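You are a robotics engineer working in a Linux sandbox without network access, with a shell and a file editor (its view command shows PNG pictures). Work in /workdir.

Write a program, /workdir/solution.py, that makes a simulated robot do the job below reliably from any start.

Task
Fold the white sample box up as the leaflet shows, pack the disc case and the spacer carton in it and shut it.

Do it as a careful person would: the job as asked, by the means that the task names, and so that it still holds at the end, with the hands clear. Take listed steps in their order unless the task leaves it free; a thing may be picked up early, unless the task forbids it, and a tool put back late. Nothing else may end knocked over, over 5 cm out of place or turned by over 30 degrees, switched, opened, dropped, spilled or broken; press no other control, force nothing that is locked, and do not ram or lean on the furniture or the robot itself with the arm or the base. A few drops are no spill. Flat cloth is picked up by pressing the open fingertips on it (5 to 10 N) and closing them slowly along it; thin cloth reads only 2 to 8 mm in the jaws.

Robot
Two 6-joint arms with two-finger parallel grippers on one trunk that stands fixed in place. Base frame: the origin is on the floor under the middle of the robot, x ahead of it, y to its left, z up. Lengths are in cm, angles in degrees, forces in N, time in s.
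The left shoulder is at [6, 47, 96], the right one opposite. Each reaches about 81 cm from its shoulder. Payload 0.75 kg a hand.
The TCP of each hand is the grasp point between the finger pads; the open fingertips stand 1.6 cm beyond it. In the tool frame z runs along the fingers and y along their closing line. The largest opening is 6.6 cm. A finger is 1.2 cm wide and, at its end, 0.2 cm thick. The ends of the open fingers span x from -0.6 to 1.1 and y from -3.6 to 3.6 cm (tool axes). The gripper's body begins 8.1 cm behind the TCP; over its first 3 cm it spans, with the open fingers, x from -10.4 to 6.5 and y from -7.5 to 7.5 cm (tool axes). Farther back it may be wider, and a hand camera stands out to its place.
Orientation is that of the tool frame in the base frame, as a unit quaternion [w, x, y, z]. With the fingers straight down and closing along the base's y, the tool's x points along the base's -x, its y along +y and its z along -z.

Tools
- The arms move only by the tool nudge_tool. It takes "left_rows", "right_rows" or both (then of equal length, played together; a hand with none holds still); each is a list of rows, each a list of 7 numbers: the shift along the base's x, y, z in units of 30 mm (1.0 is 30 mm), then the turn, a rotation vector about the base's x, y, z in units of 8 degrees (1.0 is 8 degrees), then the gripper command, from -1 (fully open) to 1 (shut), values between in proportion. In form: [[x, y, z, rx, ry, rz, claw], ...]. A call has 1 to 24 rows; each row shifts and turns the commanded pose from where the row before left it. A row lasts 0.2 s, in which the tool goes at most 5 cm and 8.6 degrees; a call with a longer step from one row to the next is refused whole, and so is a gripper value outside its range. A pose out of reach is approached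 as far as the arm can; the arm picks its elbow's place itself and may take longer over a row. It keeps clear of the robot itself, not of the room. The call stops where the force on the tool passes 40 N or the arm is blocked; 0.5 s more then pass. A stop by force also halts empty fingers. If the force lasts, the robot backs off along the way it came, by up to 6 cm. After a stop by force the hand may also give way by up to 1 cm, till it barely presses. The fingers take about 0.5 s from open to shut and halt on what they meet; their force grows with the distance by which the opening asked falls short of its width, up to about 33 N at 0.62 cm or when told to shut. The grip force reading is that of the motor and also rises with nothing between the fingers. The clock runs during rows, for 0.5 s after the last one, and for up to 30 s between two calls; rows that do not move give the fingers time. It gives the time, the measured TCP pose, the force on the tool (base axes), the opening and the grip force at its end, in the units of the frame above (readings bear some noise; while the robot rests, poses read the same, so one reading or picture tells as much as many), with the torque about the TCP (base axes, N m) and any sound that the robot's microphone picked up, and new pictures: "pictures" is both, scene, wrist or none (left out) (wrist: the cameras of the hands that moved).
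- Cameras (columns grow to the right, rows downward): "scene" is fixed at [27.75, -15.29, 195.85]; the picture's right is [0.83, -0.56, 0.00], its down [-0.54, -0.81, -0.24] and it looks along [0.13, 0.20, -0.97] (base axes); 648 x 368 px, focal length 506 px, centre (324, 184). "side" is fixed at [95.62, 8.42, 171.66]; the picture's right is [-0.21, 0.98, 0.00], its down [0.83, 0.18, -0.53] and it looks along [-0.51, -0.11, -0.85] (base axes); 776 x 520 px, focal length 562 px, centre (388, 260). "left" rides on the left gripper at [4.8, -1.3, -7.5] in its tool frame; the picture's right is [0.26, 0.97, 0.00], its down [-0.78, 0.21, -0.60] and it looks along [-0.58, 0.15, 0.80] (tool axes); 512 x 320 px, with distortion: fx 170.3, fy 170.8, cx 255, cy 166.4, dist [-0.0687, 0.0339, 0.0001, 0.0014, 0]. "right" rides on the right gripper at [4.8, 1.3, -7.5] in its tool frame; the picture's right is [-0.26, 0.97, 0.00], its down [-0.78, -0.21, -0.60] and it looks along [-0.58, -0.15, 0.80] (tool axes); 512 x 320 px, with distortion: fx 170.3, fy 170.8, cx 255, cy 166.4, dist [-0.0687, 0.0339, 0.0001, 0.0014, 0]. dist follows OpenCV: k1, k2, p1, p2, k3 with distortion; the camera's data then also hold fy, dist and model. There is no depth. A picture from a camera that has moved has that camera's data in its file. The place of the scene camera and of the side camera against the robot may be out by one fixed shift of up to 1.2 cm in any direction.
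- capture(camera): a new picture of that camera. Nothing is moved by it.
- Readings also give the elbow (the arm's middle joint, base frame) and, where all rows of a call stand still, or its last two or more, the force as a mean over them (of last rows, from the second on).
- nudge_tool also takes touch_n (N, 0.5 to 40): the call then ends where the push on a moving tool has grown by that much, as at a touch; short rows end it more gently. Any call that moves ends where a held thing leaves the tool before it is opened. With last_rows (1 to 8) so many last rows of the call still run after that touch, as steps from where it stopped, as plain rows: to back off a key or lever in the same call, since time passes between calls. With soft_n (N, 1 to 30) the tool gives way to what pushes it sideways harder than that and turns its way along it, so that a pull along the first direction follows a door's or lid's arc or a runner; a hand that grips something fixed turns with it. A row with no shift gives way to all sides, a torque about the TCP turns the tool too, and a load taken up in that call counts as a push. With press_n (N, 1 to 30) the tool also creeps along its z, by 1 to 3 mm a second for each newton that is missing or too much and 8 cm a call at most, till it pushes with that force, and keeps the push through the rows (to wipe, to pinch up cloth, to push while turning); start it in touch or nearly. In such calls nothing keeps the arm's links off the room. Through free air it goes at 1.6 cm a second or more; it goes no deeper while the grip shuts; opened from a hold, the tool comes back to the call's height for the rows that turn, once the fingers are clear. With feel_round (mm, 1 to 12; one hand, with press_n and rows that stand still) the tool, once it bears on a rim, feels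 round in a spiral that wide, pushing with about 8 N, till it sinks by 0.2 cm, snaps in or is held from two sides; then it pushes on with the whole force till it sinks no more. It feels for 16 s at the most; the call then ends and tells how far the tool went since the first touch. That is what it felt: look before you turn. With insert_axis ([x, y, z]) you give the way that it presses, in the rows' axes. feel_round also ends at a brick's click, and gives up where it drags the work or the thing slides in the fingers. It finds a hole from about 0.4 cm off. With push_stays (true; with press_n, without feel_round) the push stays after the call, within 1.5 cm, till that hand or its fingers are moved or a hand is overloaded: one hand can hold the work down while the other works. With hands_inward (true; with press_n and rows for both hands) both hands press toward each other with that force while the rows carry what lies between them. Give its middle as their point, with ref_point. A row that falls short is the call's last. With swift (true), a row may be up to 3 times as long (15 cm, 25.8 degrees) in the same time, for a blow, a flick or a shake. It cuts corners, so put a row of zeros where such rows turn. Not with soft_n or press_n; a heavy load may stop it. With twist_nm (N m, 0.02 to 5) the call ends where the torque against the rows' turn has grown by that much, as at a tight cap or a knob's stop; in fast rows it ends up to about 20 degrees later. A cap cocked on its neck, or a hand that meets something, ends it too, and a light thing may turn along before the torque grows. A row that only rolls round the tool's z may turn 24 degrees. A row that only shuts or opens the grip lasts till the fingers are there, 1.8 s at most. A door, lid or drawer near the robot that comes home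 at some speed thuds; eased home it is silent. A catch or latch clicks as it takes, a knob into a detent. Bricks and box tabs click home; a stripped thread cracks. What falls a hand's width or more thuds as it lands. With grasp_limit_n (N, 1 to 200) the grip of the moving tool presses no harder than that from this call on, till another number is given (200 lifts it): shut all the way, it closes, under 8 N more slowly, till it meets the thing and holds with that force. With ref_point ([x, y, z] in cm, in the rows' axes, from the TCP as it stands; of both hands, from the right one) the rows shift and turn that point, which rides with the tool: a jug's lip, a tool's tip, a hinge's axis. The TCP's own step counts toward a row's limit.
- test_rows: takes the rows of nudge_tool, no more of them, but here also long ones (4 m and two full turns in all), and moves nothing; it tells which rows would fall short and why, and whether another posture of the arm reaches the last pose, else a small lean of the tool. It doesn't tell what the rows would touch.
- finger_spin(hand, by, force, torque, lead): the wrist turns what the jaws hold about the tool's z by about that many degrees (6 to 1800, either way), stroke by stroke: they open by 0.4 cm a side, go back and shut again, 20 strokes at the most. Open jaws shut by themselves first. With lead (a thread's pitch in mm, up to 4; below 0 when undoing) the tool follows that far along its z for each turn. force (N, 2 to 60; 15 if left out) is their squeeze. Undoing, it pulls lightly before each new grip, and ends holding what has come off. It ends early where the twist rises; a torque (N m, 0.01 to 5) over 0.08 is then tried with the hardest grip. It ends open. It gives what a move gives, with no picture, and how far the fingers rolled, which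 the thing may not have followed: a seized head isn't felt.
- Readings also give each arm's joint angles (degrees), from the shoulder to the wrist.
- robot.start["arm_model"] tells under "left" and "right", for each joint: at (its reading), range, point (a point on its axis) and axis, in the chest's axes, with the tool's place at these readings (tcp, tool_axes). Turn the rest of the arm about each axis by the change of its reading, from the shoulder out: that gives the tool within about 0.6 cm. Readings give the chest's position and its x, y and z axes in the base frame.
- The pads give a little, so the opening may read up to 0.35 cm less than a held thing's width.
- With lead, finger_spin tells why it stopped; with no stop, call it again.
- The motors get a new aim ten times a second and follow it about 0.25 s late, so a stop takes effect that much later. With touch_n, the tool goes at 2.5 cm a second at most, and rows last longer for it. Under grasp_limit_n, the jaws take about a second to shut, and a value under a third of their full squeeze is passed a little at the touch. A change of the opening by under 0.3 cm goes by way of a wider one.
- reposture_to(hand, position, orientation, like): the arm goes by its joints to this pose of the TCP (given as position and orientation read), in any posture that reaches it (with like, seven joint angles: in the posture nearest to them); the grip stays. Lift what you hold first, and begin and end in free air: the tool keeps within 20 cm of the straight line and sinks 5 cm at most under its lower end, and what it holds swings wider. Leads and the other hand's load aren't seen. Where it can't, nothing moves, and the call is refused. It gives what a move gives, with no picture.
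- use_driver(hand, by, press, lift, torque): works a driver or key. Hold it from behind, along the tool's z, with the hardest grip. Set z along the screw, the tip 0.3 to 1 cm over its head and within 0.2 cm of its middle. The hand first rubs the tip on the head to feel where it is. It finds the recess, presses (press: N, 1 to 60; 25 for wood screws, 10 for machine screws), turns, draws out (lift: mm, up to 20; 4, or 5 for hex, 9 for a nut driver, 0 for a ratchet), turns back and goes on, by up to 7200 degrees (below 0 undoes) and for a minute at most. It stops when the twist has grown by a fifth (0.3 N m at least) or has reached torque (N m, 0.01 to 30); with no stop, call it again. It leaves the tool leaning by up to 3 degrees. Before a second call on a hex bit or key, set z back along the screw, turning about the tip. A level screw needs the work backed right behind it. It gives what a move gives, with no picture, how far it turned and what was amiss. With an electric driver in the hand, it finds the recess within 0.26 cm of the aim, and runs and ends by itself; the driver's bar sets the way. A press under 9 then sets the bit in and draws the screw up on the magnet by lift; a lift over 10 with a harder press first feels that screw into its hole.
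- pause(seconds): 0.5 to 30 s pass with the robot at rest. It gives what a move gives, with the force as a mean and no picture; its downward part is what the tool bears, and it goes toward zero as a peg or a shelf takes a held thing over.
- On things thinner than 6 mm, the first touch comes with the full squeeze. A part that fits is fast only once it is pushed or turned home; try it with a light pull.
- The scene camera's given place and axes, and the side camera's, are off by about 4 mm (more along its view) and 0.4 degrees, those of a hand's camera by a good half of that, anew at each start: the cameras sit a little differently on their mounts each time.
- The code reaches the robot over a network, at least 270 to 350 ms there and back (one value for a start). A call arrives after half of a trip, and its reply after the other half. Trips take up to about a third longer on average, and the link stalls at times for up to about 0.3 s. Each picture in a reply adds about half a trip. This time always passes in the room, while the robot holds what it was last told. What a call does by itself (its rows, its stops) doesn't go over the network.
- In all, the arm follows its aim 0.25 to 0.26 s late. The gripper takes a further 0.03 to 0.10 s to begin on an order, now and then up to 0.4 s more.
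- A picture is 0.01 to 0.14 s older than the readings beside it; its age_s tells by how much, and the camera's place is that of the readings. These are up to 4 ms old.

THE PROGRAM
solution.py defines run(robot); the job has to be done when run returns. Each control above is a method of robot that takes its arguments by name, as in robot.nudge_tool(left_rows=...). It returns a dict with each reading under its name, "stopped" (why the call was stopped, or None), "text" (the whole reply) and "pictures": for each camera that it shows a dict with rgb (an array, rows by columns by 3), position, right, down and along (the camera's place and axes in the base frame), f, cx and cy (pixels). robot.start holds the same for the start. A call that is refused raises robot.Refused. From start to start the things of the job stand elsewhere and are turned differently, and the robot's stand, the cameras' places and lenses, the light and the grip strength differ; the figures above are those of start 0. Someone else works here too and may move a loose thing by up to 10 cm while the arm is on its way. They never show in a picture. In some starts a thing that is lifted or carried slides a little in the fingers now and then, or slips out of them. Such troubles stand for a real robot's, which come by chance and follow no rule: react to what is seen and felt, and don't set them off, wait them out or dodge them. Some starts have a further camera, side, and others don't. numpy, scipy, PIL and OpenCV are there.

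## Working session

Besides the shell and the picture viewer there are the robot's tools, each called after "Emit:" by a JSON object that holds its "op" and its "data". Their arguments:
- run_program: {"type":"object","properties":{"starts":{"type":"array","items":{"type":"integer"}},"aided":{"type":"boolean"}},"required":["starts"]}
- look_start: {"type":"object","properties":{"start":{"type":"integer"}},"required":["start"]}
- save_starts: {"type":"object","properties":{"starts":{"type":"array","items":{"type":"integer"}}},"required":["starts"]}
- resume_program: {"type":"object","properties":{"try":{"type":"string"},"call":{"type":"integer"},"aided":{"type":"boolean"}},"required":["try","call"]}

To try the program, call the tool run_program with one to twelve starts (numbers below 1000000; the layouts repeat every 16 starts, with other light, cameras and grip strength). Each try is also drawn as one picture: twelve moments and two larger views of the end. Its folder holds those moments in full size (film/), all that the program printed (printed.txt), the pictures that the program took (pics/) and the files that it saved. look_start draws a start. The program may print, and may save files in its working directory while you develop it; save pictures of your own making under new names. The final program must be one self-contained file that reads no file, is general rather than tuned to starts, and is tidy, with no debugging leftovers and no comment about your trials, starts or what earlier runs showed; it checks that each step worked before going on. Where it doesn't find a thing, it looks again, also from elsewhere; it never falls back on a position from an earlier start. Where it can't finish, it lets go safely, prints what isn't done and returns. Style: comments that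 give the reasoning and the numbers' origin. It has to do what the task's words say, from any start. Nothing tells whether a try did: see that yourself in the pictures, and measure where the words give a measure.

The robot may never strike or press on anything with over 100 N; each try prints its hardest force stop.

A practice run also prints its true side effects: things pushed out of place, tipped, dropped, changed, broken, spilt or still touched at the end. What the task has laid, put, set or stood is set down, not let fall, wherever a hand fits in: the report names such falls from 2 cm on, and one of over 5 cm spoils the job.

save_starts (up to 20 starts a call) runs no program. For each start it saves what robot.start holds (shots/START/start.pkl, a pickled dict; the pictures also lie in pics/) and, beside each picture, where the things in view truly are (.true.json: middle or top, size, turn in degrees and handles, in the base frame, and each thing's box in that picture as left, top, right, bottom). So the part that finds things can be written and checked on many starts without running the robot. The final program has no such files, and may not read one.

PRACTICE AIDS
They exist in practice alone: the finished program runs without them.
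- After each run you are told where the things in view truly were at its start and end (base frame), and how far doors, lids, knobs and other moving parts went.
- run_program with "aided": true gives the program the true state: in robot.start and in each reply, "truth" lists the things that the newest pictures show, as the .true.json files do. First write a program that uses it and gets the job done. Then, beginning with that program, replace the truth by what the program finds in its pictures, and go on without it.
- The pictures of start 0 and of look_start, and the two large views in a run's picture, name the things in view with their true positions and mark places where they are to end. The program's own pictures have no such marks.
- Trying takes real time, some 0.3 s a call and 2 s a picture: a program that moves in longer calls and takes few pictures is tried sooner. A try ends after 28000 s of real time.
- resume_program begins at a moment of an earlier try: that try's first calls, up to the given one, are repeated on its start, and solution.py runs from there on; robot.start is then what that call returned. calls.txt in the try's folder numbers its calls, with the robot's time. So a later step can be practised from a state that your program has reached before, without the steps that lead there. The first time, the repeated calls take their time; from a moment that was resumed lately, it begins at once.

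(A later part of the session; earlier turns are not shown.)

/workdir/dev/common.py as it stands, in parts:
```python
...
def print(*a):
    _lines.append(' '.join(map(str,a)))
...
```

View /workdir/dev/m0.png

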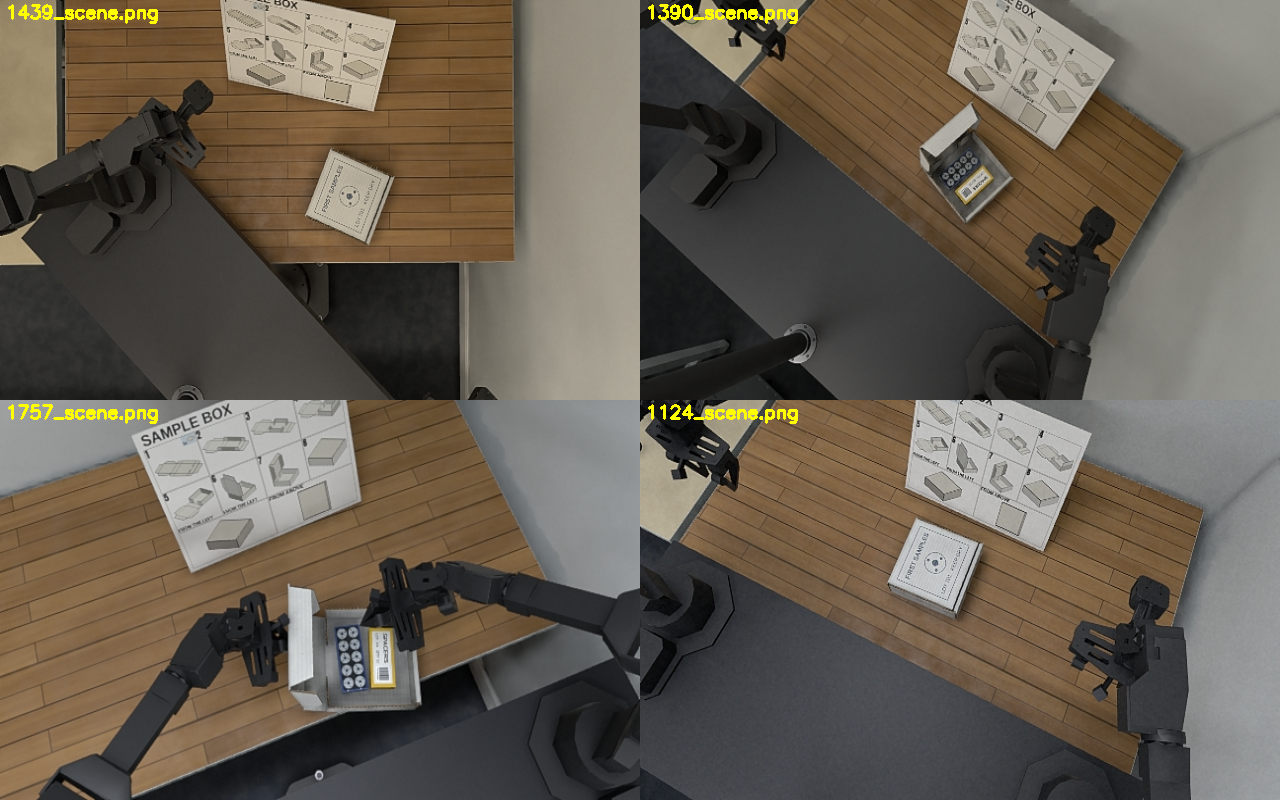

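```bash
cd /workdir; for s in 141 142 144 146 147 149 150 152; do echo $s $(grep -E "measured (left|right) back ear" runs/066_start$s/out.txt | sed -E 's/.*measured (l|r)[a-z]* back ear guess [0-9]+ seen ([0-9.]+)\S* true ([0-9.]+).*/\1 \2\/\3/' | tr '\n' ' '); dev/step 066_start$s back 'back|lid|LBE|RBE|LS|RS' 40 | grep -E " (pinched|lid (2.|82).[0-9]|seen) " | sed -E 's/gap.*miss \[[^]]*\]//' | tr '\n' '|'; echo; done
```

```text
141 l 86.9/86.9 r 87.2/88.6 l 88.8/88.2 r 90.9/92.0
 #1148 pinched 0.0  LS=91 LBE=86 RS=91 RBE=72 box 39.3 -2.0 0| #1149 lid 24.2  LS=91 LBE=86 back=12 RS=89 lid=13 RBE=72 box 39.3 -2.0 1| #1151 lid 82.0  LS=91 LBE=86 back=12 RS=88 lid=64 RBE=76 box 39.4 -2.2 5| #1154 seen 10 19 0.8  LS=91 LBE=87 back=7 RS=88 lid=23 RBE=84 box 39.5 -2.3 0| #1159 seen 4 26 0.8  LS=91 LBE=87 back=7 RS=88 lid=23 RBE=84 box 39.5 -2.3 0| #1163 seen 9 18 0.8  LS=91 LBE=87 back=7 RS=88 lid=23 RBE=84 box 39.5 -2.3 0| #1229 pinched 0.0  LS=91 LBE=88 back=8 RS=90 lid=23 RBE=92 box 39.4 -2.9 0| #1232 lid 82.0  LS=91 LBE=88 back=45 RS=90 lid=46 RBE=92 box 39.4 -2.9 0| #1235 seen 13 4 0.6  LS=91 LBE=88 back=15 RS=90 lid=27 RBE=92 box 39.4 -2.9 0|
142 l 85.0/84.7 r 86.9/86.4
 #1139 pinched 0.0  LS=90 LBE=83 RBE=85 RS=90 box 38.8 0.3 0| #1140 lid 24.2  LS=90 LBE=83 lid=6 RBE=85 RS=90 box 38.8 0.3 0| #1142 lid 82.0  LS=89 LBE=86 back=72 lid=7 RBE=89 RS=90 box 38.8 0.2 0| #1145 seen 26 -1 0.8  LS=89 LBE=85 back=26 lid=-1 RBE=86 RS=90 box 38.8 0.2 0|
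144 l 86.8/86.5 r 87.1/86.7
 #1446 pinched 0.0  RBE=82 RS=91 LS=90 LBE=84 box 42.4 -4.2 0| #1447 lid 24.2  RBE=82 back=19 RS=90 LS=90 lid=6 LBE=84 box 42.4 -4.2 0| #1449 lid 82.0  RBE=88 back=72 RS=89 LS=90 lid=5 LBE=84 box 42.4 -4.3 0| #1452 seen 26 0 0.9  RBE=87 back=26 RS=89 LS=90 lid=-1 LBE=84 box 42.4 -4.3 0|
146 l 87.9/87.8 r 85.8/85.9
 #1234 pinched 0.0  LS=90 LBE=86 RS=91 RBE=84 box 45.4 2.5 0| #1235 lid 24.2  back=20 LS=90 LBE=86 RS=91 RBE=84 lid=4 box 45.4 2.4 0| #1237 lid 82.0  back=73 LS=90 LBE=89 RS=90 RBE=84 lid=5 box 45.4 2.4 0| #1240 seen 26 1 0.7  back=27 LS=90 LBE=88 RS=90 RBE=86 lid=-1 box 45.3 2.4 0|
147 l 87.8/87.7 r 85.5/85.4
#954 measured left side guess 89 seen 88.9+-0.6 true 89.5; fit 0.73 122 box off [-0.48 -0.19] -0.2| #968 pinched 0.0  RBE=84 RS=90 LS=90 LBE=87 box 40.6 1.2 0| #969 lid 24.2  RBE=84 RS=90 back=19 LS=90 lid=4 LBE=87 box 40.6 1.2 0| #971 lid 82.0  RBE=84 RS=90 back=71 LS=90 lid=5 LBE=88 box 40.6 1.2 0| #974 seen 26 1 0.7  RBE=85 RS=90 back=26 LS=90 lid=-1 LBE=88 box 40.5 1.2 0|
149 l 86.0/86.3 r 88.6/88.5
 #937 pinched 0.0  LS=91 LBE=85 RS=90 RBE=87 box 41.2 -0.1 0| #938 lid 24.2  LS=91 LBE=85 back=20 lid=4 RS=90 RBE=87 box 41.2 -0.1 0| #940 lid 82.0  LS=90 LBE=85 back=73 lid=4 RS=90 RBE=89 box 41.2 -0.1 0| #943 seen 27 0 0.7  LS=90 LBE=85 back=27 lid=-1 RS=90 RBE=88 box 41.2 -0.2 0|
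150 l 84.2/85.5 r 85.9/86.7
 #1323 pinched 0.0  RBE=85 RS=90 LS=90 LBE=84 box 47.9 3.3 0| #1324 lid 24.2  RBE=85 back=19 RS=90 LS=90 lid=6 LBE=84 box 47.9 3.3 0| #1326 lid 82.0  RBE=85 back=73 RS=90 LS=90 lid=6 LBE=88 box 48.0 3.3 0| #1329 seen 26 0 0.8  RBE=87 back=27 RS=90 LS=90 lid=-1 LBE=86 box 48.0 3.3 0|
152 l 87.1/86.5 r 88.7/88.7
 #1256 pinched 0.0  LS=90 LBE=85 RS=91 RBE=87 box 41.6 -2.5 0| #1257 lid 24.2  LS=90 LBE=85 back=20 lid=4 RS=91 RBE=87 box 41.5 -2.5 0| #1259 lid 82.0  LS=90 LBE=85 back=74 lid=4 RS=91 RBE=89 box 41.5 -2.6 0| #1262 seen 26 1 0.9  LS=90 LBE=86 back=28 lid=-1 RS=91 RBE=89 box 41.5 -2.7 0|
```

```bash
cd /workdir; for s in 144 149 152 151; do echo == $s; grep -B3 -E "^   #[0-9]+ STOP" runs/066_start$s/out.txt | grep -v "^--" | sed -E 's/ gap [0-9.]+ g[0-9]+ F.*//; s/\(the readings.*//; s/np\.\w+\(([^)]*)\)/\1/g; s/array//g' | cut -c1-150 | head -$([ $s = 151 ] && echo 4 || echo 17); done
```

```text
== 144
   look#1162 scene 0.89 199 [38.82 -2.88 74.13] 21.5
   look#1163 l 1.09 58 moved [-0.01 -0.01  0.  ]
#1163 measured tuck guess 47 seen 36.4+-1.1 true 36.7; fit 1.09 58 box off [ 0.22 -0.39] -0.5
   #1163 STOP the tuck would not stay folded 0.0
   #1487 located 1.00 0.7 gap 6.24 ('disc', ([-0.  , -0.33, -0.41]), 0, 0)
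==== #1488 spacer carton
   #1494 located 0.10 9.0 gap 6.59 ('spac', ([ 0.24, -0.37,  0.21]), 0, 0)
   #1494 STOP the spacer carton has moved 0.0
   look#1587 r 0.83 69 moved [-0.13  0.23  0.19]
   look#1595 l 0.00 15 moved [-0.  0. -0.]
   look#1596 scene 0.54 105 [42.36 -0.64 74.1 ] 7.0
   #1596 STOP the box is not where it was 0.0
   look#1631 l 0.00 2 moved [-0.  0. -0.]
   look#1632 scene 0.71 163 [42.36 -0.91 74.11] 7.4
   #1634 stopped in row 22 (left hand): the force on the tool passed its limit at 40 N 
   #1634 STOP stopped in row 22 (left hand): the force on the tool passed its limit at 40 N 
   #1677 pressed 0.0
== 149
   #991 down 0.0
   #992 gripped 0.0 gap 4.95 ('spac', ([0.29, 0.82, 0.29]), 1, 0)
   #994 stopped in row 8 (right hand): the held thing left the tool; the commanded pose is now the measured one
   #994 STOP stopped in row 8 (right hand): the held thing left the tool; the commanded pose is now the measured one 0.0
== 152
box [0.12 0.03] 74.06 -0.1 leaflet 1.8 [-0.25  0.05] 2 [0.62 0.5  0.05] [0.23 0.3  0.  ] ['leaflet', 'wall 1', 'wall 3', 'disc case', 'spacer carton']
STATE cal call 40
   #46 located 0.12 8.8 gap 6.59 ('spac', ([-0.03, -0.05,  0.07]), 0, 0)
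   #46 STOP the spacer carton has moved 0.0
   #892 open 1.4
   #893 squeezed 0.0
   #894 stopped in row 3 (left hand): the force on the tool passed its limit at 45 N 
   #894 STOP stopped in row 3 (left hand): the force on the tool passed its limit at 45 N 
   #954 open 1.4
   #955 squeezed 0.0
   #956 stopped in row 4 (left hand): the force on the tool passed its limit at 43 N 
   #956 STOP stopped in row 4 (left hand): the force on the tool passed its limit at 43 N 
   look#1313 r 0.74 48 moved [ 0.15 -0.16 -0.01]
   look#1318 r 0.49 31 moved [ 0.14 -0.03 -0.02]
   look#1319 scene 0.52 76 [41.54 -2.77 73.99] 11.9
   #1319 STOP the box is not where it was 0.0
== 151
   look#344 l 0.97 200 moved [ 0.01 -0.02 -0.02]
#344 measured right side guess 96 seen 96.5+-0.3 true 97.2; right back ear guess -35 seen -44.5+-0.3 true -44.5; right front ear guess -35 seen -43.9+
==== #345 left back ear
   #345 STOP the box cannot be brought to where a hand reaches the left back ear 0.0
```

```bash
cd /workdir; python3 - <<'E'
import re,glob
for run in sorted(glob.glob('runs/066_start*')):
    last={};step=''
    for l in open(run+'/out.txt'):
        if l.startswith('===='): step=l.split(None,2)[2].strip()
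        for k,v in re.findall(r' (LBE|RBE|LFE|RFE|LW|RW|tuck)=(-?\d+)',l):
            v=int(v)
            own={'LBE':'left back ear','RBE':'right back ear','LFE':'left front ear','RFE':'right front ear','LW':'left wing','RW':'right wing','tuck':'tuck'}[k]
            if k in last and last[k]>70 and v<last[k]-5 and step not in(own,'lid','back'): print(run[-3:],step,k,last[k],v,l[:40].strip())
            last[k]=v
E
sed -n '/^class Role/,/def room/p' src/f_plan.py
```

```text
141 left side tuck 136 80 #189 planted 0.08 24.0 gap 6.52 g0 F
141 right back ear LBE 151 87 #676 push 0.9 gap 0.00 g16 F [ 1. -1.
141 left front ear RBE 155 89 #698 push 1.1 gap 0.00 g16 F [ 1.  0.
141 right front ear LFE 155 88 #729 push 3.0 gap 0.00 g15 F [-4. -2.
141 right front ear RBE 89 71 #729 push 3.0 gap 0.00 g15 F [-4. -2.
141 inner RFE 152 87 #756 planted 0.06 24.0 gap 5.92 g0 F
141 right wing LW 152 90 #1053 planted -0.13 24.0 gap 6.01 g0
141 right back ear LBE 150 88 #1206 push 0.6 gap 0.00 g6 F [ 3. -2.
142 right back ear LBE 149 85 #478 drawn 11.0 gap 0.18 g33 F [ 0.
142 left front ear RBE 152 86 #529 push 0.8 gap 0.00 g0 F [ 1.  2.
142 right front ear LFE 154 88 #551 push 0.8 gap 0.00 g0 F [-4. -2.
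142 inner RFE 157 89 #570 planted -0.04 24.0 gap 5.89 g0 F
142 inner LFE 97 88 #665 planted -0.10 17.0 gap 6.59 g0 F
142 left wing tuck 144 85 #965 planted 0.14 24.0 gap 6.05 g0 F
142 right wing LW 155 92 #1037 planted 0.07 24.0 gap 6.20 g2 F
144 right back ear LBE 153 86 #480 push 1.8 gap 0.00 g23 F [-3.  4.
144 left front ear RBE 152 87 #504 push 0.4 gap 0.00 g0 F [ 5.  3.
144 right front ear LFE 157 89 #536 push 3.0 gap 0.00 g0 F [-1. -0.
144 inner RFE 156 88 #559 planted 0.11 24.0 gap 5.92 g0 F
144 left wing tuck 142 84 #1247 drawn 4.0 gap 0.19 g34 F [ 1.
144 right wing LW 154 92 #1349 planted -0.08 24.0 gap 6.05 g0
146 right back ear LBE 153 88 #419 push 0.7 gap 0.00 g20 F [-2.  3.
146 left front ear RBE 150 86 #444 push 1.2 gap 0.00 g20 F [-1. -2.
146 right front ear LFE 152 87 #466 push 2.3 gap 0.00 g20 F [ 2.  0.
146 inner RFE 155 89 #491 planted 0.05 24.0 gap 5.90 g0 F
146 left wing tuck 145 86 #1048 drawn 4.0 gap 0.20 g25 F [ 1.
146 right wing LW 160 96 #1149 planted -0.02 24.0 gap 6.07 g0
147 right back ear LBE 154 88 #360 push 0.6 gap 0.00 g24 F [-2.  4.
147 left front ear RBE 150 85 #379 push 0.9 gap 0.00 g23 F [ 1. -0.
147 right front ear LFE 153 87 #403 push 3.0 gap 0.00 g22 F [1. 1. 0
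147 inner RFE 154 88 #423 planted -0.03 24.0 gap 5.92 g1 F
147 left wing tuck 144 85 #742 planted 0.14 24.0 gap 6.05 g0 F
147 right wing LW 154 92 #838 planted -0.01 24.0 gap 6.05 g0 F
149 right back ear LBE 151 86 #328 push 1.7 gap 0.00 g24 F [-1.  1.
149 left front ear RBE 155 88 #353 push 1.1 gap 0.00 g0 F [ 1.  1.
149 right front ear LFE 151 86 #374 push 3.0 gap 0.00 g24 F [-1. -2.
149 inner RFE 154 88 #392 planted -0.07 24.0 gap 5.93 g0 F
149 inner LFE 97 86 #416 planted -0.04 24.0 gap 5.91 g0 F
149 inner LFE 96 86 #442 planted -0.01 21.0 gap 6.55 g0 F
149 left wing tuck 143 85 #751 planted 0.06 24.0 gap 6.05 g0 F
149 right wing LW 159 95 #839 planted -0.03 24.0 gap 6.14 g1 F
150 right back ear LBE 150 85 #463 push 3.0 gap 0.00 g24 F [-1.  3.
150 left front ear RBE 152 87 #485 push 2.8 gap 0.00 g0 F [ 0. -1.
150 right front ear LFE 148 84 #508 push 3.0 gap 0.00 g0 F [ 0.  0.
150 inner RFE 154 88 #526 planted 0.00 24.0 gap 5.94 g0 F
150 left wing tuck 144 85 #887 drawn 3.0 gap 0.19 g34 F [ 5.  3
150 right wing LW 154 92 #1203 drawn 2.0 gap 0.19 g33 F [ 0. -
152 left side tuck 142 83 #200 drawn 8.0 gap 0.20 g33 F [ 1.  1
152 right back ear LBE 152 86 #667 push 1.3 gap 0.00 g26 F [ 2. -5.
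152 left front ear RBE 155 89 #697 push 1.2 gap 0.00 g1 F [ 2.  1.
152 right front ear LFE 156 88 #718 push 1.6 gap 0.00 g1 F [-1. -1.
152 inner RFE 153 87 #736 planted 0.17 24.0 gap 5.89 g0 F
152 right wing LW 155 93 #1150 planted 0.00 24.0 gap 6.36 g0 F
class Role:
    """The ways in which one hand could do its part of a step.

    Each way is a cost, its settings, and the poses (place, axes, opening) that it passes in the
    box frame. Ways on which the gripper would meet the table or a standing panel are dropped.
    beside tells for a helping hand which poses of the other hand and of its own may coincide. A
    hand that presses down, on the flat blank or at its last pose, needs the table under it. At
    that pose the arm also keeps off the points in swept, through which the other hand takes the lid.
    """

    def __init__(self, ways, angles, beside=np.s_[::2, -1:], hands=HANDS, presses=False, swept=()):
        self.beside, self.hands, self.swept = beside, hands, swept
        p, R, gap = (np.array([[pose[i] for pose in poses] for _, _, poses in ways]) for i in range(3))
        balls, walls = hand_balls(p, R, gap), standing(angles)[::2]
        body, radii = balls[:, :, IS_BODY], RADII[IS_BODY]
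        keep = np.flatnonzero((body[..., 2] - radii).min((1, 2)) > 0.6)
        keep = [i for i in keep if not len(walls) or (cdist(body[i].reshape(-1, 3), walls).min(1)
                                                      .reshape(-1, len(radii)) > radii + 0.3).all()]
        self.p, self.R, self.balls = p[keep], R[keep], balls[keep]
        self.pressed = self.p[..., 2] < 0.5
        self.pressed[:, -1] |= presses
        self.cost = np.array([ways[i][0] for i in keep], float)
        self.settings = [ways[i][1] for i in keep]


class Planner(Rig):
    """Chooses hands and postures, and takes the hands there without meeting anything."""

    def __init__(self, robot):
        super().__init__(robot)
        self.solids = dict(TRUNK)
        self.table = None       # the part of its top that has been seen, as a Solid

    def clearance(self, balls, radii=RADII, ignore=()):
        return np.min([(solid.distance(balls) - radii).min(-1) for name, solid in self.solids.items() if name not in ignore], 0)

    def options(self, hand, role, box, least, ignore):
        """The ways that this hand can take with the box at that place: index, cost and balls."""
        arm, (B, c) = self.arms[hand], box
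        q, elbow, reach = arm.ik(role.p @ B.T + c, B @ role.R)
        q = q - arm.error
        # The aim of a pressing shoulder leads by 0.05 radians; a straight wrist is singular.
        low, high = np.maximum(arm.limits[:, 0] + 0.12, [-9, -9, -9, -9, 0.3, -9]), arm.limits[:, 1] - [0.12, 0.05, 0.12, 0.12, 0.12, 0.12]
        # What is to spare, in cm.
        spare = np.minimum(reach - 0.7, (np.minimum(q - low, high - q) * [12, 24, 12, 12, 12, 12]).min(-1)).min(-1)
        index = np.flatnonzero((hand in role.hands) & (spare > least) & (np.abs(np.diff(q, axis=1)).max((1, 2), initial=0) < 2))
        balls = arm_balls(role.balls[index] @ B.T + c, elbow[index])
        spare = np.minimum(spare[index], self.clearance(balls, ignore=ignore).min(-1, initial=99) - 0.8)
        over = -self.table.distance(balls[:, :, [0, 3]]).min(-1)
        spare = np.minimum(spare, np.where(role.pressed[index], over, 99).min(-1, initial=99))
        if len(role.swept) and len(index):
            rest = balls[:, -1, IS_BODY.start:]
            apart = cdist(rest.reshape(-1, 3), role.swept @ B.T + c).min(1).reshape(rest.shape[:2])
            spare = np.minimum(spare, (apart - RADII[IS_BODY.start:]).min(1) - 1)
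        cost = role.cost[index] + 3 * np.exp(-spare / 2) + 0.2 * np.abs(q[index, :, 3]).mean(1)
        order = [i for i in np.argsort(cost) if spare[i] > least]
        return index[order], cost[order], balls[order]

    def plan(self, roles, box=None, least=0.0, ignore=()):
        """The cheapest (hand, settings) for each role, or None. One hand takes the first role. The
        other one takes the rest, and keeps still at each one's last pose while the first works."""
        box, found = box or self.tracker.box(), []
        for worker, helper in (HANDS, HANDS[::-1]):
            index, cost, balls = self.options(worker, roles[0], box, least, ignore)
            helps = [self.options(helper, role, box, least, ignore) for role in roles[1:] if len(index)]
            for i in range(min(len(index), 12 if helps else 1) if all(len(h[0]) for h in helps) else 0):
                total, chosen = cost[i], [(worker, roles[0].settings[index[i]])]
                for role, (index2, cost2, balls2) in zip(roles[1:], helps):
                    apart = between(balls[i, role.beside[0], None], balls2[:60, None, role.beside[1]]).min((1, 2))
                    costs = np.where(apart > 1.5, cost2[:60] + 3 * np.exp(1 - apart / 2), np.inf)
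                    total += costs.min()
                    chosen.append((helper, role.settings[index2[costs.argmin()]]))
                if total < np.inf:
                    found.append((total, chosen))
        return min(found, key=lambda f: f[0])[1] if found else None

    def world(self, p=None, R=None, opening=None, load=None):
        """A waypoint given in the box frame, in the base frame."""
        B, c = self.tracker.box()
        return (None if p is None else c + B @ p, None if R is None else B @ R, opening, None if load is None else B @ load)

    def local(self, hand):
        B, c = self.tracker.box()
        p, R = self.arms[hand].pose()
        return (p - c) @ B, B.T @ R

    def go(self, hand, *way, **options):
        self.move(hand, *(self.world(*point) for point in way), **options)

    def room(self, hand, route):
```

```bash
cd /workdir; dev/step 066_start141 "right front ear" 'RBE|RS|RFE' 6 | cut -c1-200; awk '/^==== #7.. right front ear/,/^==== #7.. inner/' runs/066_start141/out.txt | grep -E "look#|stopp|travel" | cut -c1-120; grep -A1 "==== .* left front ear" runs/066_start141/out.txt | cut -c1-200
```

```text
==== #705 right front ear
#705 chose ('right', (([-0., -0., 1.]), ([0.87, 0.5 , 0. ]))) ('left', ('right side', 5.0, 30, 1))
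 #729 push 3.0 gap 0.00 g15 F [-4. -2. -0.] miss [0.07 0. 0.05] RS=86 RFE=154 RBE=71 box 38.5 -2.0 0
 #730 push 3.0 gap 0.00 g16 F [-1. -1. -1.] miss [0.03 0.03 0.12] RS=86 RFE=153 RBE=71 box 38.5 -2.0 0
 #731 push 3.0 gap 0.00 g16 F [-4. -4. -0.] miss [0.03 0.05 0.21] RS=86 RFE=152 RBE=71 box 38.5 -2.0 0
#733 measured right front ear guess 89 seen 86.8+-0.5 true 86.9; right side guess 85 seen 86.2+-0.6 true 86.0; fit 0.95 112 box off [ 0.24 -0.09] -0.1
   look#711 l 0.92 152 moved [-0.53  0.1  -0.  ]
   look#715 l 0.92 163 moved [-0.01 -0.01  0.03]
   look#722 r 0.94 96 moved [-0.61 -0.42 -0.1 ]
   look#727 r 0.93 99 moved [-0.01 -0.05  0.03]
   look#733 r 0.95 112 moved [-0.19 -0.05 -0.06]
==== #683 left front ear
#683 chose ('right', (array([ 0.47, -0.  ,  0.88]), array([ 0.76,  0.5 , -0.41]))) ('left', ('left side', np.float64(5.0), -15, -1))
```

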